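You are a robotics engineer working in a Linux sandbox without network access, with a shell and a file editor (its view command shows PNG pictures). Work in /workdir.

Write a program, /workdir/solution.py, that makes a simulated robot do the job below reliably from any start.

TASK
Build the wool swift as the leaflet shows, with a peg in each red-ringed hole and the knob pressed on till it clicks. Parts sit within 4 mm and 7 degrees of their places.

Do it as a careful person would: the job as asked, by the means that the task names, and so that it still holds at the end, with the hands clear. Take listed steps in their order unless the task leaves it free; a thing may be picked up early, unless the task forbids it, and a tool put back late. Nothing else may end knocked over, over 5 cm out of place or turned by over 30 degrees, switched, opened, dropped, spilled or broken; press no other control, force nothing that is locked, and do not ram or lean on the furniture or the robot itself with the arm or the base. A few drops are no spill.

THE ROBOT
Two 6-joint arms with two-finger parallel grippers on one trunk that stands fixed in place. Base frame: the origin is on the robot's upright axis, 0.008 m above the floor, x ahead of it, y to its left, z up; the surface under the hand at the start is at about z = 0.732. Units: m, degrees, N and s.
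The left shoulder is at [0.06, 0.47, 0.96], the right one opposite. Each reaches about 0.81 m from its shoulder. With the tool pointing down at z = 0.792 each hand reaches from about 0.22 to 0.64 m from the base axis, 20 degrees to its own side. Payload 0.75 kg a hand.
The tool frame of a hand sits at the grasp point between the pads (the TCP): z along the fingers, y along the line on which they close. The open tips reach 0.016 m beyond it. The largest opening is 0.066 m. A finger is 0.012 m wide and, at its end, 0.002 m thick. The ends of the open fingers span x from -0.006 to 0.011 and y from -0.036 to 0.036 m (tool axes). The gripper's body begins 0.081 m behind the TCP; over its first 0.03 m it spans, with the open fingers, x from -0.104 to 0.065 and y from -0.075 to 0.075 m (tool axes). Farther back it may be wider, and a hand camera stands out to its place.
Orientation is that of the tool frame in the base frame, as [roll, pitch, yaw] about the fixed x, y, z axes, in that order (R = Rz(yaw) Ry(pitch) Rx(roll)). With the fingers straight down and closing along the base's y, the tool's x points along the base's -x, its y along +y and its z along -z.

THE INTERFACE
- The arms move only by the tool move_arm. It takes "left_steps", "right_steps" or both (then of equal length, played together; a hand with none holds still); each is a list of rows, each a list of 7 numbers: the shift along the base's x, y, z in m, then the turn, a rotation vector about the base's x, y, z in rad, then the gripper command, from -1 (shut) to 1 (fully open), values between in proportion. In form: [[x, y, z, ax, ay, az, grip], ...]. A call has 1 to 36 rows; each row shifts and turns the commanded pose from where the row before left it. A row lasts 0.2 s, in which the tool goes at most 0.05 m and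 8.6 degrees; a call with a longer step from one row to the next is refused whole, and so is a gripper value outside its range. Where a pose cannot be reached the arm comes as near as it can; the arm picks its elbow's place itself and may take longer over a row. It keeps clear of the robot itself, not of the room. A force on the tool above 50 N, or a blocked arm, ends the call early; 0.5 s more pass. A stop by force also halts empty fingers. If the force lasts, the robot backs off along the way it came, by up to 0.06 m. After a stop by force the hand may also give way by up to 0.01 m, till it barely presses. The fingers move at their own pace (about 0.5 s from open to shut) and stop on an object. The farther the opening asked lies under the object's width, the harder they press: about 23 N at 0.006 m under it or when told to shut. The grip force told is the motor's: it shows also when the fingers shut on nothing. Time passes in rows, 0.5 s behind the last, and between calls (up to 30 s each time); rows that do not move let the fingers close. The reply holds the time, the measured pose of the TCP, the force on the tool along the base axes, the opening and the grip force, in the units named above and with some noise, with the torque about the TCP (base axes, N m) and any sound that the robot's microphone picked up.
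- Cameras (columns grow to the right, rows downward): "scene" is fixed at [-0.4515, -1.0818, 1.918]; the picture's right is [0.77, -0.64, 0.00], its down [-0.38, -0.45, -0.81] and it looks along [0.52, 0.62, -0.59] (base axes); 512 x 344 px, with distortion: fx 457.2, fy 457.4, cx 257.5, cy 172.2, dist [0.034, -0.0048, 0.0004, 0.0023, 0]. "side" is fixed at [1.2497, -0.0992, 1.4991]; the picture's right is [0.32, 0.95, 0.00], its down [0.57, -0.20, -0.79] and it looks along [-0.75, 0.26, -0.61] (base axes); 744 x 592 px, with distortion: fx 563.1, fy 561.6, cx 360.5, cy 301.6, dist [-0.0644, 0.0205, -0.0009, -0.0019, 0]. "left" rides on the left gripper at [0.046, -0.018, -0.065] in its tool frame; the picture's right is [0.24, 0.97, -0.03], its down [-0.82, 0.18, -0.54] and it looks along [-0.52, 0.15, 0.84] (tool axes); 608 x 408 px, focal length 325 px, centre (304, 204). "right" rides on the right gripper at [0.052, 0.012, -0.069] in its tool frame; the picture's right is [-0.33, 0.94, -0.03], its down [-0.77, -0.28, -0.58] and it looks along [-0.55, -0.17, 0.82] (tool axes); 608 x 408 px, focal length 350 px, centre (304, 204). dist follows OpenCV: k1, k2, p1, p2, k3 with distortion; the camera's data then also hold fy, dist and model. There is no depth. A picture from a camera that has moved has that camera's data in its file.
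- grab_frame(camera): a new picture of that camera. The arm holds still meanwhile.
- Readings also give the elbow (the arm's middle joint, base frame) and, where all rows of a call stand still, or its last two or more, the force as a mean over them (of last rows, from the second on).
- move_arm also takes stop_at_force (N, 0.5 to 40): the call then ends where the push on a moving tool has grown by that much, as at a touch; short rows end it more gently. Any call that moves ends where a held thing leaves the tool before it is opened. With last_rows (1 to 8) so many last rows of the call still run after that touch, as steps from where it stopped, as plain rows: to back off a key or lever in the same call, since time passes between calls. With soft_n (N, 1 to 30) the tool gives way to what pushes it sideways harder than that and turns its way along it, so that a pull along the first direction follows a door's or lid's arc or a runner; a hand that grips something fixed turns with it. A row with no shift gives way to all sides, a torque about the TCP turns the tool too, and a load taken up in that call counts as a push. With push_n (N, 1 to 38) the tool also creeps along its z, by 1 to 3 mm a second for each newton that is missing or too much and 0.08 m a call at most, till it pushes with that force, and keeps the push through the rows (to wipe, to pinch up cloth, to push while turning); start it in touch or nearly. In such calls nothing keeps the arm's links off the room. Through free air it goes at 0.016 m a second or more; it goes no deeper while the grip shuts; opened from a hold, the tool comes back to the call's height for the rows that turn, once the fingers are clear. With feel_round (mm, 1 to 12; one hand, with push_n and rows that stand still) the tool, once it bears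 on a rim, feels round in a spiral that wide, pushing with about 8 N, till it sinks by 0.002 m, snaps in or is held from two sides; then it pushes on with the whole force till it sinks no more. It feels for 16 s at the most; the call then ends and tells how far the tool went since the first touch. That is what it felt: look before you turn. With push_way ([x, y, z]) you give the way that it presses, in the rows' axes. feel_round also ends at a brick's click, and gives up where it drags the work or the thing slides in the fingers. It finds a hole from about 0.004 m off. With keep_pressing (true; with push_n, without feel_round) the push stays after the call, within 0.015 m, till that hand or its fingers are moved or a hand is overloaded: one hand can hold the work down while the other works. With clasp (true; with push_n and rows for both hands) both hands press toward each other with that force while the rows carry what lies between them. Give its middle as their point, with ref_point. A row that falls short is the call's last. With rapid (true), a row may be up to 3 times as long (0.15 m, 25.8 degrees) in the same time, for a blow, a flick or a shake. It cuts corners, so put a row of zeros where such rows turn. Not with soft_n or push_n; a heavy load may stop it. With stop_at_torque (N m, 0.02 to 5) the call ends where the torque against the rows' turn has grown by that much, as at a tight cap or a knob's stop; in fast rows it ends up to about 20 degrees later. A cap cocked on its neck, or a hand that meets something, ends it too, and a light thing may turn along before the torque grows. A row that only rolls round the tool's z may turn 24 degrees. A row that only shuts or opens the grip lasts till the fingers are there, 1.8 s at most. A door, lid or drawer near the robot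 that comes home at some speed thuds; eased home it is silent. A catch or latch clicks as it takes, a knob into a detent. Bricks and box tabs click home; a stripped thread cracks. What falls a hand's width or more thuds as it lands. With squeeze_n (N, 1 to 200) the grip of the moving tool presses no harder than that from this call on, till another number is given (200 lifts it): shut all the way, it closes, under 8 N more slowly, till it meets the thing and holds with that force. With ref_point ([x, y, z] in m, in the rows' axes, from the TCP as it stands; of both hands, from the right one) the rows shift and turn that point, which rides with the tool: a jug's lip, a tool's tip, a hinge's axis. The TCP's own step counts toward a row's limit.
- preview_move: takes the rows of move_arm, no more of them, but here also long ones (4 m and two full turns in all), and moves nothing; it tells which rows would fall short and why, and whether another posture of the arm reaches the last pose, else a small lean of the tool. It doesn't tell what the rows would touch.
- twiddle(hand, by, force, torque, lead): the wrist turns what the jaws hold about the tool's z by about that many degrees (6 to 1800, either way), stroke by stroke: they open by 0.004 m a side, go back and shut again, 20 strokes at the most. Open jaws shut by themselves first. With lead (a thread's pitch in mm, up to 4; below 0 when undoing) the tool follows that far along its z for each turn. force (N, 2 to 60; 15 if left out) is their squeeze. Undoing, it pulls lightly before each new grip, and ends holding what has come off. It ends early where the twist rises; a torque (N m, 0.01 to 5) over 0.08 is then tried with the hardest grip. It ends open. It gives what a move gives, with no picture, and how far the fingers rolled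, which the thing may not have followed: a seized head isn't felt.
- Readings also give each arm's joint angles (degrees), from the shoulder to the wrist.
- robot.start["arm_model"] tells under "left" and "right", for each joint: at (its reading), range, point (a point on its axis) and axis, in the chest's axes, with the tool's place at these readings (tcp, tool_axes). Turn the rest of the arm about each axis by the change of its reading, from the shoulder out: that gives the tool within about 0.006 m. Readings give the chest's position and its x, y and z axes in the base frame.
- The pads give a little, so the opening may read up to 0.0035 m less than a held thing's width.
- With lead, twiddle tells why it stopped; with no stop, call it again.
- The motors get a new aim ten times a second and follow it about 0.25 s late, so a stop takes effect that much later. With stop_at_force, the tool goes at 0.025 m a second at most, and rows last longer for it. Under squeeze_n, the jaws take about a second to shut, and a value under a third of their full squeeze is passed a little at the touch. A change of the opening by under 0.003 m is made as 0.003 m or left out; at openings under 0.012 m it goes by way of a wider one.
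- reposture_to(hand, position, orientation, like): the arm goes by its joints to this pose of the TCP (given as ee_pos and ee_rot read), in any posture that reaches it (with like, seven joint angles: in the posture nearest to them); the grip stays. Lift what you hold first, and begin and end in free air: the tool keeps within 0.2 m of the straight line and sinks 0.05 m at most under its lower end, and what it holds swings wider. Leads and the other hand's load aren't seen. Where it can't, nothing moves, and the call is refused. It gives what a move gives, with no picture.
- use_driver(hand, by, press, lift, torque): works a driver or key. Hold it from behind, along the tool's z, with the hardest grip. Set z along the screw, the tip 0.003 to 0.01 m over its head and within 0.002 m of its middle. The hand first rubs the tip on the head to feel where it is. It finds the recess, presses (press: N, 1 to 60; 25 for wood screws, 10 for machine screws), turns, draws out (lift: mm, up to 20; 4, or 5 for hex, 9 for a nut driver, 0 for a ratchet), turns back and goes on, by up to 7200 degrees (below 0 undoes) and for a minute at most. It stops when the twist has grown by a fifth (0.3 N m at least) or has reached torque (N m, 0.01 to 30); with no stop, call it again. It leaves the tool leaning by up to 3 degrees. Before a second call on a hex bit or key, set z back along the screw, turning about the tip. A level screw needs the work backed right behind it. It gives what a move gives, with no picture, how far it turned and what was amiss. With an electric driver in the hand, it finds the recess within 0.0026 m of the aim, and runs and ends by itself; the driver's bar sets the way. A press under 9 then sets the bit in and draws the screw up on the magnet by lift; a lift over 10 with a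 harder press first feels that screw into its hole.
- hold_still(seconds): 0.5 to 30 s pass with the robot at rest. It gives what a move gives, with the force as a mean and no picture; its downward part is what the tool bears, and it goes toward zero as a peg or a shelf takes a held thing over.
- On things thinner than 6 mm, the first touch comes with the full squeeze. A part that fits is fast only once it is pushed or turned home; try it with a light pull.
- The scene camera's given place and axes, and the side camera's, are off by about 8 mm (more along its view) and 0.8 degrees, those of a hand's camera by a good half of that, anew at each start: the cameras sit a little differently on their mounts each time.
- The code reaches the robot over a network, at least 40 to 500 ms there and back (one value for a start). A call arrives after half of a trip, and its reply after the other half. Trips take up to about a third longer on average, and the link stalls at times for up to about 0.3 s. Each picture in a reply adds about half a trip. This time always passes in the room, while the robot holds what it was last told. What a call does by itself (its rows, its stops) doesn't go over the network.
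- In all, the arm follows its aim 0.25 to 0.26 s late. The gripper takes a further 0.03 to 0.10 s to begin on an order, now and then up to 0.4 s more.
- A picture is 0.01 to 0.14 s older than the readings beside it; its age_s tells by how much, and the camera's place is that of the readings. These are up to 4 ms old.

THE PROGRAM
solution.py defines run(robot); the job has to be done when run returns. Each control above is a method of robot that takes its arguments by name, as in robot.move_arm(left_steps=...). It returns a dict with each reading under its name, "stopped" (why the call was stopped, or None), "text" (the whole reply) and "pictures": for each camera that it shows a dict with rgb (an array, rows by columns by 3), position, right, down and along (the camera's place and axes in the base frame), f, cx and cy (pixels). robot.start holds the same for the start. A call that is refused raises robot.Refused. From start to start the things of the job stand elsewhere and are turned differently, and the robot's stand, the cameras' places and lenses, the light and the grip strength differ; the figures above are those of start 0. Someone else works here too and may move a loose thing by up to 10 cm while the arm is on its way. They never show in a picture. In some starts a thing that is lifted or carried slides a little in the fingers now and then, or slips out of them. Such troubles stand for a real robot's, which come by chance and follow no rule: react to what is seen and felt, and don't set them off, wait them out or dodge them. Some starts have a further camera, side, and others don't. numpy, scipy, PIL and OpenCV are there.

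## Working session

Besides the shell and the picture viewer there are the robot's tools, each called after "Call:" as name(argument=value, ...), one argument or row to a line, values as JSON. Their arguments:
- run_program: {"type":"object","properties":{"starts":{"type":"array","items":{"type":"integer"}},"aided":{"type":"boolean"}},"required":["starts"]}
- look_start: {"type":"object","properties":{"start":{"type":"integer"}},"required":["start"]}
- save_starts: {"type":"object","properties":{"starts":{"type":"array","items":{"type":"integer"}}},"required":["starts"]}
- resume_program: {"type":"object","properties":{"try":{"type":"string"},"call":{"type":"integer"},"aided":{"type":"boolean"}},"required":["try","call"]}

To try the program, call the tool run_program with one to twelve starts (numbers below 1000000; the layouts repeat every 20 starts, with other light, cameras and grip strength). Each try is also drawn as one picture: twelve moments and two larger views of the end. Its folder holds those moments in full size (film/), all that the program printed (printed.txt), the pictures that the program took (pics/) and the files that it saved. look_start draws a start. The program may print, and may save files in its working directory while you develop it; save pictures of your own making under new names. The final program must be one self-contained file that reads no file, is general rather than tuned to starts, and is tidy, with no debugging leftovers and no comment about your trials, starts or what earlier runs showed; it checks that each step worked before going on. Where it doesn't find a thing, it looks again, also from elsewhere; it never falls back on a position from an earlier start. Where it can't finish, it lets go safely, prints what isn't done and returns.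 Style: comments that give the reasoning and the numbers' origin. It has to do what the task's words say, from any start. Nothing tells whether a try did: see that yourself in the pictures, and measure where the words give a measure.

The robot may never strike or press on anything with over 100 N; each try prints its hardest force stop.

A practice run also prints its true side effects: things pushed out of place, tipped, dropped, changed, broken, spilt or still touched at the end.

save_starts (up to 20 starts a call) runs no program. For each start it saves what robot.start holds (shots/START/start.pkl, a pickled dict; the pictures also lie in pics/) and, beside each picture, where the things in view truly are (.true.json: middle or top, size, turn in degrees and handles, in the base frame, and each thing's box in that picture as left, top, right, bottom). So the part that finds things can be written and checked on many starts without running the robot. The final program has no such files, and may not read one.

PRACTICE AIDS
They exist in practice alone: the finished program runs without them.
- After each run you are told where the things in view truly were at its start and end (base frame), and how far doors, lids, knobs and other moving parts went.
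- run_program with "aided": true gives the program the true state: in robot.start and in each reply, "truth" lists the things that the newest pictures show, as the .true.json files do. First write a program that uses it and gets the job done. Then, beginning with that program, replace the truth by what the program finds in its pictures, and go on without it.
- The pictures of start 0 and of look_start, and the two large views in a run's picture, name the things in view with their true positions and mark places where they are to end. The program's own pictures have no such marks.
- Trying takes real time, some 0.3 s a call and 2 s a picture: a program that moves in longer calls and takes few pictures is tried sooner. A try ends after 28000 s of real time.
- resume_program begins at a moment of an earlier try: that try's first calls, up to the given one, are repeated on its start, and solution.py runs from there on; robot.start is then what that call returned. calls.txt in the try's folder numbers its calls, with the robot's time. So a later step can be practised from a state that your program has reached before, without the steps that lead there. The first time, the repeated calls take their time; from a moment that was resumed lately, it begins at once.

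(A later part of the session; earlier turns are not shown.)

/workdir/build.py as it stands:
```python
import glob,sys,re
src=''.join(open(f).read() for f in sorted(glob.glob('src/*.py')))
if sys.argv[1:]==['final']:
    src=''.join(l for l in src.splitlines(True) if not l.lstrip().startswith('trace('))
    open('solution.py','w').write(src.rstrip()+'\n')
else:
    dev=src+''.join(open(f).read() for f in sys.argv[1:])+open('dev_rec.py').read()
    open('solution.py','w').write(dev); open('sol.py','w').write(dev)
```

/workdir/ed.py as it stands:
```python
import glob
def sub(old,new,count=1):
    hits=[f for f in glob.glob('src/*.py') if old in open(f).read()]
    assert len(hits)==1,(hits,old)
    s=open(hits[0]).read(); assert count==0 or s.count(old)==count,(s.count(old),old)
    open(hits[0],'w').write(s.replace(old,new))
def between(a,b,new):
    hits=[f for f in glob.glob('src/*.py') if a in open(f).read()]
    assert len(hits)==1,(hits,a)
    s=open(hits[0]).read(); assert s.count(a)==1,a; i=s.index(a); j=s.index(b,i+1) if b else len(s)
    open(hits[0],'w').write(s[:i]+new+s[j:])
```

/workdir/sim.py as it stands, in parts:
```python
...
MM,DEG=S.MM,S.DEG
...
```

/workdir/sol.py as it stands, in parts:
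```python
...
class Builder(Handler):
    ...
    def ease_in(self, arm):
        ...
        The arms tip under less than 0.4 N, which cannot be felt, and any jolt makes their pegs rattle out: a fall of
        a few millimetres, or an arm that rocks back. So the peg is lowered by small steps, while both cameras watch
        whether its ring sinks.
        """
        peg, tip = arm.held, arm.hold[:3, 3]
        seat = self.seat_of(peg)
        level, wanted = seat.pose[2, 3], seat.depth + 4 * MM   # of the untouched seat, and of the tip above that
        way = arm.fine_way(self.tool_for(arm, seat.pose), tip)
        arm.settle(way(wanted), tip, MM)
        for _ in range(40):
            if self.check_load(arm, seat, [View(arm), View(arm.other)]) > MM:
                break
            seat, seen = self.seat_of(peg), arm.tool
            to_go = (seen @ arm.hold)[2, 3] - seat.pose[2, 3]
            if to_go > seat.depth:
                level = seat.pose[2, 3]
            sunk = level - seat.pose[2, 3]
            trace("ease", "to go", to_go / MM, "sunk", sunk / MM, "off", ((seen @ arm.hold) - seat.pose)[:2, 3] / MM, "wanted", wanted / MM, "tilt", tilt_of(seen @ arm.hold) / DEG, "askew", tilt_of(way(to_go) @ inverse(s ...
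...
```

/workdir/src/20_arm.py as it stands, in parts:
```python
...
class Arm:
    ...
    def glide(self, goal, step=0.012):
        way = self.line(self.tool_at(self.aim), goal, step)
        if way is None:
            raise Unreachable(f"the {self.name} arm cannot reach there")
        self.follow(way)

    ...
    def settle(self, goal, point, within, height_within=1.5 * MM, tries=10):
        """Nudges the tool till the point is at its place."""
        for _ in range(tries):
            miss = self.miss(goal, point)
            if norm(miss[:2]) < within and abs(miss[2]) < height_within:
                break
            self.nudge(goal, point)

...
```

```bash
cd /workdir && cat src/60_bench.py
```

```text
# ---------------------------------------------------------------- the bench: what is where, and getting about

# Poses for the first look round, varied so that every joint's error shows. The TCP's x, its y to the arm's own
# side, its height over the table, then the lean outward, the lean sideways and the spin in degrees.
SURVEY = [(0.33, 0.30, 0.30, -20, 0, 0), (0.24, 0.33, 0.22, -15, 10, 60), (0.42, 0.35, 0.26, -25, -10, 80),
          (0.50, 0.33, 0.22, -15, 0, 10), (0.52, 0.28, 0.26, 5, 10, -70), (0.40, 0.24, 0.20, -15, -12, -50),
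          (0.27, 0.16, 0.24, -15, 0, 30), (0.42, 0.12, 0.27, 0, 12, 70), (0.33, 0.03, 0.22, -5, 0, 10),
          (0.38, -0.03, 0.17, 25, 0, 45), (0.44, 0.02, 0.19, 25, -10, -40), (0.46, 0.06, 0.18, 20, 5, 110),
          (0.36, 0.02, 0.17, 10, 10, -85), (0.45, 0.05, 0.18, 30, 0, 0)]
REST = (0.32, 0.38, 0.24, -5, 0, 0)
# Where parts may lie, from the board's middle: up to the table's near edge and its ends, and a little beyond the board.
WORK_AREA = box((-0.19, -0.58, 0), (0.29, 0.58, 0))
TABLE_HEIGHT = 0.75   # roughly, as described; the felt's own height comes from the calibration
FINGER_TINT = (1.06, 1, 0.85)   # the grey fingers in the room's warm light, as a camera without a cast shows them
ROOM = 0.02           # kept from all things on the way: the arm was found to stray by 4 mm, and 16 at the most
SEEN, PLAIN = 0.22, 0.36   # supports from which a fit is believed, and beyond doubt; wrong ones get about 0.1


def survey_pose(arm, x, y, height, lean, side_lean, spin):
    place = np.array([x, y * arm.side, TABLE_HEIGHT + height])
    axes = rot_z(bearing(place - arm.shoulder)) @ rot_y(-lean * DEG) @ rot_x(arm.side * side_lean * DEG)
    return pose(place, axes @ rot_z(arm.side * spin * DEG) @ FINGERS_DOWN)


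def cheapest(options, *further_costs):
    """The cheapest of (cost, option) pairs. Further costs are slow, so they are asked only where they can matter."""
    least, best = np.inf, None
    for cost, option in sorted(options, key=lambda pair: pair[0]):
        for further_cost in further_costs:
            cost += further_cost(option) if cost < least else 0
        if cost < least:
            least, best = cost, option
    return least, best


def spreads(shift, rise, roll, turn):
    """What a Fit lets a resting part do, from mm and degrees."""
    return [shift * MM, shift * MM, rise * MM, roll * DEG, min(roll, turn) * DEG, turn * DEG, 0]


class Bench:
    """The robot's knowledge of the board and the parts, and its ways of looking and moving among them."""

    def __init__(self, robot):
        self.arms = left, right = Arm(robot, "left"), Arm(robot, "right")
        left.other, right.other = right, left
        self.parts = []
        self.level = TABLE_HEIGHT                # of the felt
        self.board, self.scale = None, 1.0
        self.ground, self.fixtures, self.clutter = [], [(PLATFORM, np.eye(4))], []

    # ---- moving

    def bodies(self, without=None):
        """All that stands on the ground."""
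        absent = [without] + [arm.held for arm in self.arms]
        return self.fixtures + [part.body for part in self.parts if part.pose is not None and part not in absent]

    def route(self, arm, goal, other_joints):
        """The ways that take the tool to a pose: straight out into free air, across, and straight in; or None."""
        obstacles, other_arm = self.bodies() + self.ground, arm.other.laden(other_joints)

        def room(joints):
            """From the things, and from the other arm, which strays too."""
            points = skin_of(arm.laden(joints))
            return np.array([clearance(points, obstacles, 2 * ROOM), clearance(points, other_arm, 2 * ROOM) - 0.01])

        def exits(start):
            tool, cramped = arm.tool_at(start), room(start)
            if cramped.min() > ROOM:
                yield 0, [start]
            home = unit(survey_pose(arm, *REST)[:3, 3] - tool[:3, 3])
            for toll, direction in ((1, UP), (1.3, -tool[:3, 2]), (1.5, unit(UP + home)), (1.7, home)):
                for distance in (0.02, 0.04, 0.07, 0.11, 0.17):
                    way = arm.line(tool, shifted(tool, distance * direction))
                    rooms = np.array([room(joints) for joints in way[-4:]] if way else [-np.inf])
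                    if np.any(rooms < np.minimum(cramped - 2 * MM, ROOM)):
                        break
                    if rooms[-1].min() > ROOM:
                        yield toll * distance, [start, *way]

        def blocked(ends):
            across = arm.swing(ends[0][-1], ends[1][-1], 0.02)
            return 0 if all(room(joints).min() > 0.9 * ROOM for joints in across[2::4] + across) else np.inf

        end = arm.reach(goal)
        if room(end)[1] < ROOM:
            return None
        ends = [arm.aim], [end]
        if room(arm.aim).min() < ROOM or blocked(ends):
            pairs = itertools.product(exits(arm.aim), exits(end))
            _, ends = cheapest([(a + b, (out, back)) for (a, out), (b, back) in pairs], blocked)
        return ends and (ends[0][1:], arm.swing(ends[0][-1], ends[1][-1]), ends[1][-2::-1])

    def travel(self, arm, goal, has_priority=True):
        """Takes the tool to a pose. If need be, the other arm is parked first, and then this one on its way."""
        ways = self.route(arm, goal, arm.other.joints)
        for each in (arm.other, arm):
            if ways is None and has_priority:
                self.park(each, has_priority=False)
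                ways = self.route(arm, goal, arm.other.joints)
        if ways is None:
            raise Unreachable(f"the {arm.name} arm has no free way")
        arm.move(*ways)

    def park(self, arm, has_priority=True):
        rest = survey_pose(arm, *REST)
        if norm(arm.miss(rest, PAD)) > 0.04:
            self.travel(arm, rest, has_priority)

    # ---- looking

    def look(self, points, earlier=(), arms=None, distance=0.16, keep_off=()):
        """A new view of some points, from another side than the earlier views and with little in the way."""
        centre = points.mean(0)
        points = points[::len(points) // 60 + 1]
        sights = [unit(centre - view.eye) for view in earlier]
        options = []
        for arm in arms or [arm for arm in self.arms if not arm.held]:
            camera, radial = arm.camera, bearing(centre - arm.shoulder)
            for turn, lean, side_lean in itertools.product(range(-90, 91, 30), range(-20, 56, 15), range(-40, 41, 20)):
                axes = rot_z(radial + turn * DEG) @ rot_y(-lean * DEG) @ rot_x(side_lean * DEG) @ FINGERS_DOWN
                # The fingers fill the picture's lower corners, so aim with its middle or its upper half.
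                for row, farther in itertools.product((-0.35, -0.05), (1, 1.25, 1.6)):
                    sight = axes @ camera[:3, :3] @ unit(np.array([0, row, 1]))
                    tool = pose(centre - sight * distance * farther - axes @ camera[:3, 3], axes)
                    sameness = sum(np.exp((sight @ other - 1) / 0.2) for other in sights)
                    options.append((arm.strain(tool) + 3 * sameness + 2 * farther + (sight[2] + 0.7) ** 2 * 4
                                    + norm(arm.miss(tool, PAD)), (arm, tool)))

        def hindrance(option):
            arm, tool = option
            own = arm.bodies(arm.joints_for(tool), FULL_OPENING)
            busy = arm.other.bodies(arm.other.joints, arm.other.gap) if arm.other.held else []
            load = arm.other.laden(arm.other.joints) if busy else []
            skin = skin_of(own)
            if clearance(skin, self.bodies() + self.ground + self.clutter + load + list(keep_off), 0.033) < 0.033:
                return np.inf
            eye = tool @ arm.camera
            local = apply(inverse(eye), points)
            outside = np.any(abs(local[:, :2]) > local[:, 2:] * [0.8, 0.55], 1)
            return 4 * np.mean(outside | hidden_by(own[:2] + busy + self.fixtures[:1], points, eye[:3, 3], 2 * MM))

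        def cut_off(option):
            other = option[0].other
            stance = other.joints if other.held else other.reach(survey_pose(other, *REST))
            return np.inf if self.route(*option, stance) is None else 0

        _, choice = cheapest(sorted(options, key=lambda pair: pair[0])[:500], hindrance, cut_off)
        if choice is None:
            raise Unreachable("there is no place to look from")
        arm, tool = choice
        self.travel(arm, tool)
        if arm.opening < FULL_OPENING:
            arm.set_opening(FULL_OPENING)
        return View(arm)

    def look_at(self, part, earlier=(), arms=None):
        distance = 0.14 + 0.25 * norm(part.shape.high - part.shape.low)
        return self.look(apply(part.pose, part.shape.skin), earlier, arms, distance)

    def fit(self, part, guess, views, spread):
        heading = guess[:3, 0] if tilt_of(guess) < 45 * DEG or isinstance(part, Bar) else guess[:3, 2]
        pivot = pose(apply(guess, part.shape.middle), rot_z(bearing(heading)))
        loads = [arm.laden(arm.joints)[-1] for arm in self.arms if arm.held]
        return Fit(part.shape, guess, pivot, spread, views, self.bodies(part) + loads)

    def refit(self, part, views, spread=spreads(4, 2, 3, 3), guesses=()):
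        """Corrects a part's pose by these views; tells whether they show it near its supposed pose or a guess."""
        fit = best_of(self.fit(part, guess, views, spread) for guess in guesses or [part.pose])
        trace("refit", part.name, "support", fit.support, "moved", (apply(fit.pose, part.shape.middle) - part.middle) / MM, "tilt", tilt_of(fit.pose) / DEG, "doubt", fit.doubt(part.shape.middle) / MM, show=(views, part.shape, fit.pose))
        seen = fit.support > SEEN * part.contrast
        if seen:
            part.pose, part.doubt = fit.pose, fit.doubt
        return seen

    def colour_of(self, shape, frame, views, others):
        """The colour of what the views show at a shape's upper half."""
        points = apply(frame, shape.middle + 0.7 * (shape.skin - shape.middle))
        points = points[points[:, 2] >= np.percentile(points[:, 2], 65)]
        seen = [(view, points[view.shows(points, others)]) for view in views]
        colours = [sample(view.colours, view.project(spots)[None])[0] for view, spots in seen if len(spots)]
        return np.median(np.concatenate(colours), 0) if colours else np.zeros(3)

    # ---- finding

    def find(self, parts, search, levels):
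        """Gives poses to as many of some like parts as a search shows at these levels; tells whether to all."""
        part, fits, searches = parts[0], [], [search]
        if part.holders:   # a search of its own round them, where bolder edges elsewhere do not crowd it out
            searches.append(Search(search.views, np.concatenate([apply(at, 0.08 * spokes(8)) for at in part.holders])))
        for askew, enough in ((False, PLAIN), (True, SEEN)):
            for each in parts:
                each.pose = None
            guesses = [guess for each, level in itertools.product(searches, levels)
                       for guess in part.candidates(each, level, len(parts) + 5, askew)]
            for guess in guesses + ([] if askew else part.holders):
                if self.is_vacant(part, guess, 0.5):
                    fit = self.fit(part, guess, search.views, spreads(3, 3, 6, 2 if isinstance(part, Bar) else 6))
                    trace("   candidate", part.name, guess[:3, 3].round(3), "support", fit.support, "tilt", tilt_of(fit.pose) / DEG, self.colour_of(part.shape, fit.pose, search.views, self.bodies()), self.is_likely(part, fit)) if fit.support > 0.15 else 0
                    if fit.support > SEEN * part.contrast and self.is_likely(part, fit):
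                        fits.append(fit)
            for each in parts:
                best = best_of(fit for fit in fits if self.is_vacant(each, fit.pose, 0.12))
                if best and best.support > enough * part.contrast:
                    each.pose = best.pose
                    trace("found", each.name, each.middle.round(3), "support", best.support, "tilt", tilt_of(each.pose) / DEG)
            if parts[-1].pose is not None:
                return True
        return False

    def is_vacant(self, part, frame, share):
        """Whether no more than a share of the part would be inside other parts at this pose."""
        points = apply(frame, part.shape.middle + 0.8 * (part.shape.skin - part.shape.middle))
        inside = [shape.contains(apply(inverse(at), points)) for shape, at in self.bodies(part)[len(self.fixtures):]]
        return not inside or np.any(inside, 0).mean() <= share

    def is_likely(self, part, fit):
        """Whether a fit has the part's colour, and is not sunk into the ground."""
        return (clearance(apply(fit.pose, part.shape.skin), self.ground, MM) > -3.5 * MM
                and part.may_look(self.colour_of(part.shape, fit.pose, fit.views, self.bodies())))

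    def recognise(self, part, views):
        """Adds two close views of where a part is thought to be; tells whether they show it."""
        try:
            views.append(self.look_at(part, views[-1:]))
            views.append(self.look_at(part, views[-1:], [views[-1].arm]))
        except Unreachable:
            return False
        turning = 3 if isinstance(part, Bar) else 6
        return self.refit(part, views[-2:], spreads(4, 2, turning, turning), part.lookalikes())

    def locate(self, part):
        """Returns two close views of a part. If it is gone, it is sought round about there, then all over the table."""
        views, last = [], part.pose
        if last is not None and self.recognise(part, views):
            return views
        # It may lie on the table, on the felt, or on any bar.
        tops = [each.pose[2, 3] + each.height for each in self.parts if isinstance(each, Bar) and each.mounted]
        levels = [self.level, self.table, *np.unique(np.rint(np.array([self.level + 0.021, *tops]) / LAYER)) * LAYER]
        everywhere = [apply(self.board, [x, y, 0]) for x, ys in ((-0.09, (-0.46, 0.46)), (0.12, (0.46, -0.46)))
                      for y in np.linspace(*ys, 7)]
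        likely = part.holders[:1] if last is None else [last]
        for spots in [[*frame[:2, 3], self.level] + 0.07 * spokes(5) for frame in likely] + [everywhere]:
            for spot in spots:
                with contextlib.suppress(Unreachable):
                    views.append(self.look(spot + 0.08 * spokes(12), views[-2:], distance=0.25))
            for _ in range(2):   # the close views of a false find rule it out the second time
                if not self.find([part], Search(list(views), apply(self.board, WORK_AREA)), levels):
                    break
                if self.recognise(part, views):
                    return views[-2:]
            part.pose = last
        raise Setback(f"the {part.name} is nowhere to be seen")

    @property
    def table(self):
        return self.level - BOARD[2] * self.scale * MM

    def survey(self):
        """Looks round with both hands, calibrates them, finds the board, and returns the views."""
        def visit(arm, *where):
            arm.move(arm.swing(arm.aim, arm.solve(survey_pose(arm, *where))))

        for arm in self.arms:
            visit(arm, *SURVEY[0])
        views = []
        for ahead in (0.0, 0.05):
            for arm in self.arms:
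                for x, *rest in SURVEY:
                    visit(arm, x + ahead, *rest)
                    views.append(View(arm))
                visit(arm, *REST)
                arm.cast = np.median([view.finger_tint() for view in views[-len(SURVEY):]], 0) / FINGER_TINT
            self.level, doubt = calibrate(self.arms, views, TABLE_HEIGHT)
            trace("level", self.level, "doubt", doubt / MM)
            if doubt < 0.5 * MM:
                self.find_board(views)
                self.furnish()
                return views
        raise Setback("the arms could not be calibrated on the felt")

    def find_board(self, views):
        """The board's pose and the kit's scale: roughly from where the green ends, then by the edges."""
        def green_within(image, size):
            rows, columns = 2 * np.rint(size / 6).astype(int) + 1
            return cv2.boxFilter(image, -1, (columns, rows), normalize=False, borderType=cv2.BORDER_CONSTANT)

        grid = level_grid(*WORKSPACE, 3 * MM, self.level)
        green, seen = np.sum([[view.from_above(image, grid) * (norm(grid - view.eye) < 0.6)
                               for image in (view.felt() * view.unscreened, view.unscreened)] for view in views], 0)
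        share, middle = np.minimum(green / (seen + 1), 0.5), grid.mean((0, 1))
        options = []
        for turn in np.arange(-20, 21) * DEG:
            turned = (grid - middle) @ rot_z(turn).T + middle
            upright = sample(share, (turned - grid[0, 0])[..., 1::-1] / (3 * MM))
            for scale in np.arange(0.86, 1.1, 0.01):
                felt = (BOARD[:2] - 2 * BOARD_RIM) * scale
                inner, exact, outer = [green_within(upright, felt + border) for border in (-30, 0, 30)]
                score = (exact - inner) - (outer - exact)
                options.append((-score.max(), (pose(turned.reshape(-1, 3)[score.argmax()], rot_z(turn)), scale)))
        self.board, self.scale = cheapest(options)[1]
        for shifts in (np.arange(-4, 5) * 0.015, [0]):   # an arm of the swift may cover one end of the felt
            shape, guesses = board_shape(self.scale), [self.board @ pose([0, shift, 0]) for shift in shifts]
            fit = best_of(Fit(shape, guess, guess, [6 * MM, 8 * MM, 0, 0, 0, DEG, 0.015], views) for guess in guesses)
            trace("board", fit.pose[:3, 3], bearing(fit.pose[:3, 0]) / DEG, self.scale * fit.growth, "support", fit.support, fit.state)
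            self.board, self.scale = fit.pose, self.scale * fit.growth
        if fit.support < SEEN:
            raise Setback("the board is not to be seen")

    def furnish(self):
        """Sets up what the hands have to keep clear of round the board."""
        half, thickness = BOARD[:2] / 2, BOARD[2]
        slabs = [box((*-half, -thickness), (*half, 0)), box((-400, -900, -50), (900, 900, -thickness))]
        self.ground = [(Shape(slabs, scale=self.scale, spacing=500), self.board)]
        shelf = box((60, 595, -100), (900, 900, 900))   # it stands at the table's left end
        self.fixtures += [(board_shape(self.scale), self.board), (Shape([shelf], spacing=500), self.board)]
        # What lies beyond the board is not the kit's and is not looked into: looks keep well above it.
        beyond = box((half[0] + 30, -900, 0), (900, 900, 120))
        self.clutter = [(Shape([beyond], scale=self.scale, spacing=500), self.board)]
```

```bash
cd /workdir && cat sim.py | head -120; cat dev_rec.py | head -80
```

```text
# sim.py [layouts]: the whole logic on a perfect kinematic robot with oracle perception
import sol as S, numpy as np, sys, time, traceback
from tools import *
from scipy.spatial.transform import Rotation
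MM,DEG=S.MM,S.DEG
class Fake:
    class Refused(Exception): pass
    def __init__(s,i): s.start=load(i)
W={}
def play(arm,rows):
    B=W['B']; W['rows']+=len(rows); W['calls']+=1
    arm.joints=arm.aim.copy(); arm.read_pose=arm.forward(arm.joints); held=W.get(arm.name)
    if held: held[0].true=arm.tool@held[1]
    if held and arm.opening>0:
        p=held[0]; W[arm.name]=held=None
        if p in B.pegs and S.norm((p.true-B.seat_of(p).pose)[:2,3])<.002: p.true=B.seat_of(p).pose
    if not held and arm.opening==0:
        for p in B.parts:
            if p.shape.distance(S.apply(S.inverse(p.true)@arm.tool,S.PAD[None]),.02)<.0095: W[arm.name]=held=(p,S.inverse(arm.tool)@p.true)
    arm.gap=held[0].width if held else arm.opening
    if abs(arm.opening-.013)<1e-6 and arm.tool[2,3]<B.knob.true[2,3]+B.knob.height+.013: arm.clicks+=1
S.Arm.play=play
def vinit(v,arm):
    W['pics']+=1; v.arm=arm; v.joints=arm.joints; v.place()
S.View.__init__=vinit
def refit(B,part,views,spread=None,guesses=()):
    ok=min(S.norm(S.apply(g,part.shape.middle)-S.apply(part.true,part.shape.middle)) for g in (guesses or [part.pose]))<.012
    if ok: part.pose=part.true
    return ok
S.Bench.refit=refit
S.Handler.check_load=lambda B,arm,seat,views:0
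class Se:
    def __init__(s,*a): pass
S.Search=Se
def find(B,parts,search,levels):
    for p in parts: p.pose=p.true
    return True
S.Bench.find=find
class FF:
    def __init__(s,*a): s.pose,s.growth,s.support,s.state=W['board'],W['scale']/W['B'].scale,1,np.zeros(7)
def world(i,rng=None):
    T=truth(i); b=[t for t in T if 'board' in t['name']][0]; sc=b['size'][0]/.88
    B=W['B']=S.Builder(Fake(i)); B.level=b['foot_top_z'][0]+.01*sc; B.scale=sc
    B.board=S.pose([*b['centre'][:2],B.level],S.rot_z((b['yaw']+90)*DEG)); B.furnish(); B.make_kit()
    pool=list(T)
    for p in B.parts:
        key={'foot':'swift foot','light arm':'swift arm','dark arm':'swift arm'}.get(p.name,'peg' if 'peg' in p.name else p.name)
        C=sorted([t for t in pool if key in t['name']],key=lambda t:t['centre'][1] if 'arm' in key else np.hypot(t['centre'][0]-.06,t['centre'][1]+.47))
        t=C[0]; pool.remove(t)
        if i==18 and p.name=='knob': t=dict(t,centre=[.482,-.463,B.table+p.height/2],tilt=180)
        R=S.rot_z(t['yaw']*DEG)
        if t['tilt']:
            if isinstance(p,S.Bar) and t['tilt']>8: R=min([R@S.rot_x(k*t['tilt']*DEG) for k in(1,-1)],key=lambda R:-R[1,2])
            elif not isinstance(p,S.Bar): R=R@S.rot_y(t['tilt']*DEG)
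        p.true=S.pose(t['centre'],R)@S.pose(-p.shape.middle); p.pose=p.true
    B.peg_shoulder=B.arms[1].shoulder; B.rings=[(bar,k*.113*sc) for bar in(B.light_arm,B.dark_arm) for k in(-1,1)]
    B.take_stock=lambda:None
    return B
def scatter(B,rng,lying):
    for p in B.parts:
        if rng.random()<.5:
            for _ in range(50):
                R=S.rot_y(np.pi/2) if lying and not isinstance(p,S.Bar) and rng.random()<.6 else np.eye(3)
                a=rng.uniform(0,6.3); turn=S.bearing(p.true[:3,0])+rng.uniform(-.3,.3) if isinstance(p,S.Bar) else rng.uniform(0,6.3)
                f=S.pose([*(p.middle[:2]+rng.uniform(.03,.1)*np.array([np.cos(a),np.sin(a)])),0],S.rot_z(turn))@S.resting(p.shape,R,B.level)
                loc=S.apply(S.inverse(B.board)@f,p.shape.middle)
                if S.clearance(S.apply(f,p.shape.skin),B.bodies(p),.01)>.008 and np.all(abs(loc[:2])<[.16,.41]): p.true=p.pose=f; break
if __name__=='__main__':
  for a in sys.argv[1:] or map(str,range(20)):
    i,_,seed=a.partition(':'); i=int(i); W.clear(); W.update(rows=0,calls=0,pics=0); t=time.time(); S._OUT=open(f'v/sim_{a}.txt','w'); S.print=lambda *a,**k:print(*a,**k) if 'file' in k else 0
    B=world(i)
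    if seed: scatter(B,np.random.default_rng(int(seed)*100+i),int(seed)%2)
    try: B.build(); B.leave()
    except Exception: traceback.print_exc()
    L=open(f'v/sim_{a}.txt').read().split('\n'); import collections
    costs=[L[k-1].split()[-1][:3]+l.split(' at ')[0].split()[-1][0] for k,l in enumerate(L) if l.startswith('[0] grip')]
    print(a,B.site is not None and B.site[:2,3].round(2),' '.join(costs),W['calls'],W['rows'],W['pics'],'t%.0f'%(time.time()-t),dict(collections.Counter(l[12:] for l in L if 'SETBACK' in l)),[p.name for p in B.parts if not p.mounted],flush=True)

# ---- development recorder
import pickle as _pickle, time as _time, traceback as _tb
np.set_printoptions(suppress=True, linewidth=200, precision=3)
_LOG=[]
_SHOW=[]
_vi=View.__init__
def _vinit(s,arm): s.call=len(_LOG); _vi(s,arm)
View.__init__=_vinit
def trace(*a,show=None):
    if show: _SHOW.append((a[:2],[(v.call,v.pose) for v in show[0]],show[1].edges,show[1].planes,show[2])); a=a+(f'#{len(_SHOW)-1}',)
    print(f"[{len(_LOG)}]",*[(round(float(x),3) if isinstance(x,(float,np.floating)) else x.round(1) if isinstance(x,np.ndarray) and abs(x).max()>1.2 else x) for x in a],file=_OUT,flush=True)
import sys as _sys
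_OUT=_sys.stdout
_T0=_time.time(); _LIMIT=globals().get('_LIMIT',3300); _CALLS=globals().get('_CALLS',1150); _print=print
def print(*a,**k):
    if 'file' in k or not str(a[0]).startswith('Trying'): _print(*a,**k)
class _Cut(Exception): pass
class _Rec:
    def __init__(s,r): s.r=r; s.start=r.start; s.Refused=r.Refused
    def __getattr__(s,n):
        f=getattr(s.r,n)
        def g(**k):
            if _time.time()-_T0>_LIMIT or len(_LOG)>_CALLS: raise _Cut()
            r=f(**k); c=dict(r)
            c['pictures']={a:{**p,'rgb':cv2.imencode('.png',np.asarray(p['rgb']))[1]} for a,p in r.get('pictures',{}).items()}
            _LOG.append((n,k,c))
            extra=[l for l in r['text'].split('\n') if not l.startswith(('t:','left_','right_','chest','left joints','right joints','taken'))]
            if extra or r.get('stopped'): trace('REPLY',n,r.get('stopped'),extra)
            return r
        return g
_run=run
def run(robot):
    global _OUT
    _OUT=open('trace.txt','w'); t=_time.time()
    try: _run(_Rec(robot))
    except Exception: trace(_tb.format_exc()); print(_tb.format_exc()[-100:])
    finally:
        trace('real time',_time.time()-t,'cpu',_time.process_time()); _pickle.dump(_SHOW,open('show.pkl','wb')); _pickle.dump((robot.start,_LOG),open('log.pkl','wb'))
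```

```bash
cd /workdir && export OMP_NUM_THREADS=1 && python build.py && (python sim.py 0 1 2 3 4 5 6 7 8 9 > v/s1.txt 2>&1 & python sim.py 10 11 12 13 14 15 16 17 18 19 > v/s2.txt 2>&1; wait; cat v/s1.txt v/s2.txt | cut -c1-260)
```

```text
0 [ 0.38 -0.04] 0.5r 1.2l 0.4r 1.8r 0.9l 1.6l 2.2r 0.3r 0.2r 0.2r 0.3r 0.2r 0.5r 0.6r 536 3359 314 t55 {'the peg 2 does not go in': 4, 'the peg 4 does not go in': 2} []
1 [0.4 0. ] 0.5r 2.0l 0.3r 5.8r 0.6l 1.1l 0.7r 0.5r 0.2r 0.7r 0.2r 355 1860 206 t25 {} []
2 [0.36 0.04] 0.5l 1.1l 0.4r 1.7r 0.5l 1.8l 1.7r 1.1r 0.2r 0.3r 0.2r 356 1916 206 t31 {} []
3 [0.4  0.04] 1.6l 3.8l 0.5r 1.7r 0.5l 1.0l 1.1r 1.7r 0.2r 0.8r 0.2r 358 1969 208 t28 {} []
4 [ 0.44 -0.02] 1.5l 0.5r 1.0l 0.4r 1.6r 0.9l 1.3l 1.5r 0.6r 0.2r 0.6r 0.2r 373 2062 214 t29 {} []
5 [0.4  0.08] 0.5l 1.7l 0.6r 2.0r 0.5l 1.0l 1.0r 2.2r 0.2r 2.6r 0.2r 355 1970 210 t29 {} []
6 [ 0.39 -0.04] 1.1r 1.8l 0.4r 2.1r 0.7l 1.5l 0.8r 0.3r 0.2r 0.2r 0.4r 0.3r 0.9r 476 3032 278 t44 {'the peg 2 does not go in': 4} []
7 [0.42 0.02] 0.7l 2.4l 0.4r 1.4r 0.6l 1.0l 0.8r 0.8r 0.2r 1.2r 0.2r 357 2010 206 t26 {} []
8 [ 0.45 -0.04] 0.5r 1.1l 0.4r 1.7r 1.0l 2.4l 1.0r 0.5r 0.2r 0.5r 0.2r 359 1926 208 t25 {} []
9 [0.48 0.  ] 2.2l 0.7r 1.2l 0.5r 4.4r 1.7l 1.9l 0.9r 1.7r 0.2r 1.6r 0.3r 371 2064 212 t25 {} []
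10 [0.4  0.04] 1.0l 1.4l 0.4r 4.5r 0.5l 0.9l 0.8r 1.1r 0.2r 1.6r 0.3r 355 1849 208 t28 {} []
11 [0.42 0.08] 1.6l 1.7l 0.5l 4.9l 0.5l 1.1l 0.8l 2.5r 0.2r 3.9r 0.2r 353 1806 208 t33 {} []
12 [0.4 0. ] 0.5r 1.1l 0.4r 1.6r 0.6l 1.2l 1.5r 0.5r 0.2r 0.7r 0.2r 358 1887 208 t28 {} []
13 [0.45 0.02] 1.2l 1.8l 0.5r 5.6l 0.6l 1.2l 8.9r 1.1r 0.2r 2.0r 0.3r 362 1958 210 t28 {} []
14 [0.42 0.02] 0.9l 1.1l 0.4r 2.0r 0.6l 1.2l 3.0r 1.0r 0.2r 1.0r 0.2r 355 1877 206 t28 {} []
15 [ 0.48 -0.04] 0.5r 1.3l 0.4r 3.4r 1.3l 2.7l 1.0r 0.7r 0.2r 1.0r 0.2r 357 1960 208 t27 {} []
16 [ 0.42 -0.04] 0.5r 1.2l 0.4r 1.5r 0.9l 6.0l 0.8r 0.4r 0.2r 0.4r 0.2r 356 1994 206 t26 {} []
17 [ 0.44 -0.04] 1.2r 1.2l 0.4r 1.5r 1.2l 4.3l 0.9r 0.4r 0.2r 0.6r 0.2r 357 1964 208 t26 {} []
18 [ 0.42 -0.02] 0.7r 1.2l 0.4r 1.5r 0.7l 1.5l 5.4r 3.5r 0.4r 0.2r 0.6r 0.2r 0.7r 0.9r 1.4r 547 3579 319 t75 {'the peg 4 does not go in': 6} []
19 [0.38 0.06] 0.5l 1.1l 0.5r 1.7r 0.5l 0.9l 1.1r 1.2r 0.2r 1.3r 0.2r 357 1993 206 t30 {} []
```

```bash
cd /workdir && for i in 0 6 18; do grep -B12 -m1 "does not go in" v/sim_$i.txt | grep -v -e "move miss" -e refit | cut -c1-170 | tail -6; grep -e "^\[0\] put" v/sim_$i.txt | tail -7; done; for i in 1 2 3 4 5 7 8 9; do grep " ease" v/sim_$i.txt | awk '$5>15{printf "%s ", $(NF-2)} END {print ""}'; done
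```

```text
[0] gap 12.453 12.453
[0] put [ 48.8  25.3  99.1 -15.5  46.7  58.6]
[0] ease to go 16.468 sunk 0.0 off [-0.127 -0.156] wanted 16.453 tilt 1.217 askew 1.319
[0] ease to go 16.468 sunk 0.0 off [-0.127 -0.156] wanted 16.453 tilt 1.217 askew 1.319
[0] ease to go 16.468 sunk 0.0 off [-0.127 -0.156] wanted 16.453 tilt 1.217 askew 1.319
[0] SETBACK the peg 2 does not go in
[0] put [ 71.2  26.5  98.  -24.5  51.4  85.9]
[0] put [  18.9   47.9   67.8   21.2   69.  -107.6]
[0] put [ 52.4  23.4 105.3 -31.5  39.9  74.8]
[0] put [ 52.4  23.4 105.3 -31.5  39.9  74.8]
[0] put [ 20.7  28.5 107.3  37.1  35.8 -85. ]
[0] put [62.8 28.7 88.9  0.  62.4 62.8]
[0] put [42.4 33.  84.3  3.7 66.4 40.8]
[0] gap 12.32 12.32
[0] put [ 49.2  25.2 100.  -15.8  46.   59.3]
[0] ease to go 16.335 sunk 0.0 off [-0.128 -0.158] wanted 16.32 tilt 1.231 askew 1.353
[0] ease to go 16.335 sunk 0.0 off [-0.128 -0.158] wanted 16.32 tilt 1.231 askew 1.353
[0] ease to go 16.335 sunk 0.0 off [-0.128 -0.158] wanted 16.32 tilt 1.231 askew 1.352
[0] SETBACK the peg 2 does not go in
[0] put [ 29.9  34.6  92.8 -19.   50.9  89.7]
[0] put [44.4 43.8 68.5  0.4 42.7 -0.8]
[0] put [ 68.2  30.8  89.8 -17.1  55.   77.5]
[0] put [ 33.9  23.2 108.3  41.8  38.5 -87.2]
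[0] put [ 33.9  23.2 108.3  41.8  38.5 -87.2]
[0] put [ 12.8  31.3 104.4  45.2  38.6 -96.7]
[0] put [42.6 32.7 85.5  3.7 65.6 41. ]
[0] gap 12.572 12.572
[0] put [ 68.7  30.8  90.1 -29.4  53.3  85.4]
[0] ease to go 16.615 sunk 0.0 off [-0.058 -0.17 ] wanted 16.572 tilt 1.11 askew 1.249
[0] ease to go 16.615 sunk 0.0 off [-0.058 -0.17 ] wanted 16.572 tilt 1.11 askew 1.248
[0] ease to go 16.615 sunk 0.0 off [-0.058 -0.17 ] wanted 16.572 tilt 1.109 askew 1.247
[0] SETBACK the peg 4 does not go in
[0] put [ 74.2  31.6  95.3 -50.6  53.2 105.9]
[0] put [ 74.2  31.6  95.3 -50.6  53.2 105.9]
[0] put [ 30.1  49.1  71.3 -47.   41.9  80.5]
[0] put [ 72.4  31.   93.8 -43.6  52.4  99. ]
[0] put [ 72.4  31.   93.8 -43.6  52.4  99. ]
[0] put [ 13.3  49.   69.   36.1  42.1 -66.4]
[0] put [ 69.9  34.6  83.7 -28.4  62.4 -81.6]
0.688 0.557 0.944 0.808 0.556 0.466 1.017 0.892 
0.545 0.451 1.018 0.878 0.706 0.589 0.784 0.654 
0.516 0.401 0.914 0.785 0.51 0.438 0.697 0.58 
0.621 0.509 0.988 0.845 0.585 0.489 0.851 0.741 
0.507 0.407 0.723 0.606 0.464 0.401 0.782 0.651 
0.527 0.426 0.81 0.693 0.499 0.419 0.826 0.707 
0.652 0.54 1.037 0.889 0.582 0.489 0.926 0.806 
0.546 0.442 0.794 0.668 0.481 0.41 0.854 0.767 
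```

```bash
cd /workdir && export OMP_NUM_THREADS=1 && python - <<'E'
from ed import *
sub("""        arm.settle(way(wanted), tip, MM)
""","""        arm.glide(way(wanted + 3 * MM), 6 * MM)
        arm.settle(way(wanted), tip, MM)
""",1)
E
python build.py && (python sim.py 0 18 > v/s1.txt 2>&1 & python sim.py 6 > v/s2.txt 2>&1; wait; cat v/s1.txt v/s2.txt | cut -c1-260); grep " ease" v/sim_0.txt | sed -n 18,40p | cut -c1-120
```

```text
0 [ 0.38 -0.04] 0.5r 1.2l 0.4r 1.8r 0.9l 1.6l 2.2r 0.3r 0.2r 0.3r 0.2r 358 1878 240 t29 {} []
18 [ 0.42 -0.02] 0.7r 1.2l 0.4r 1.5r 0.7l 1.5l 5.4r 3.5r 0.4r 0.2r 0.6r 0.2r 378 2171 262 t52 {} []
6 [ 0.39 -0.04] 1.1r 1.8l 0.4r 2.1r 0.7l 1.5l 0.8r 0.3r 0.2r 0.3r 0.2r 359 1998 252 t29 {} []
[0] ease to go 6.266 sunk 0.0 off [0.004 0.006] wanted 6.253 tilt 0.847 askew 0.38
[0] ease to go 5.666 sunk 0.0 off [0.004 0.006] wanted 5.653 tilt 0.803 askew 0.381
[0] ease to go 5.066 sunk 0.0 off [0.004 0.006] wanted 5.053 tilt 0.76 askew 0.382
[0] ease to go 4.466 sunk 0.0 off [0.004 0.007] wanted 4.453 tilt 0.716 askew 0.383
[0] ease to go 3.266 sunk 0.0 off [0.004 0.006] wanted 3.253 tilt 0.626 askew 0.383
[0] ease to go 2.066 sunk 0.0 off [0.003 0.006] wanted 2.053 tilt 0.535 askew 0.381
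[0] ease to go 0.866 sunk 0.0 off [0.003 0.006] wanted 0.853 tilt 0.442 askew 0.378
[0] ease to go 16.492 sunk 0.0 off [-0.006 -0.003] wanted 16.453 tilt 2.927 askew 0.434
[0] ease to go 15.87 sunk 0.0 off [0.006 0.004] wanted 15.853 tilt 2.751 askew 0.408
[0] ease to go 14.674 sunk 0.0 off [0.003 0.003] wanted 14.653 tilt 2.505 askew 0.38
[0] ease to go 13.478 sunk 0.0 off [0.002 0.002] wanted 13.453 tilt 2.271 askew 0.348
[0] ease to go 12.282 sunk 0.0 off [0.001 0.001] wanted 12.253 tilt 2.043 askew 0.312
[0] ease to go 11.086 sunk 0.0 off [ 0. -0.] wanted 11.053 tilt 1.819 askew 0.274
[0] ease to go 9.89 sunk 0.0 off [-0.001 -0.001] wanted 9.853 tilt 1.6 askew 0.238
[0] ease to go 8.693 sunk 0.0 off [-0.002 -0.002] wanted 8.653 tilt 1.383 askew 0.203
[0] ease to go 8.093 sunk 0.0 off [-0.002 -0.002] wanted 8.053 tilt 1.292 askew 0.174
[0] ease to go 7.492 sunk 0.0 off [-0.003 -0.002] wanted 7.453 tilt 1.201 askew 0.151
[0] ease to go 6.892 sunk 0.0 off [-0.003 -0.002] wanted 6.853 tilt 1.11 askew 0.134
[0] ease to go 5.693 sunk 0.0 off [-0.003 -0.002] wanted 5.653 tilt 0.926 askew 0.11
[0] ease to go 4.494 sunk 0.0 off [-0.003 -0.002] wanted 4.453 tilt 0.739 askew 0.092
[0] ease to go 3.295 sunk 0.0 off [-0.004 -0.003] wanted 3.253 tilt 0.548 askew 0.077
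[0] ease to go 2.097 sunk 0.0 off [-0.004 -0.003] wanted 2.053 tilt 0.355 askew 0.061
[0] ease to go 0.9 sunk 0.0 off [-0.005 -0.004] wanted 0.853 tilt 0.161 askew 0.047
```

```bash
cd /workdir && cp sol.py sol023.py && df -h . | tail -1 && du -sh runs
```

```text
/dev/vda        252G   13G   69G  16% /
12G	runs
```

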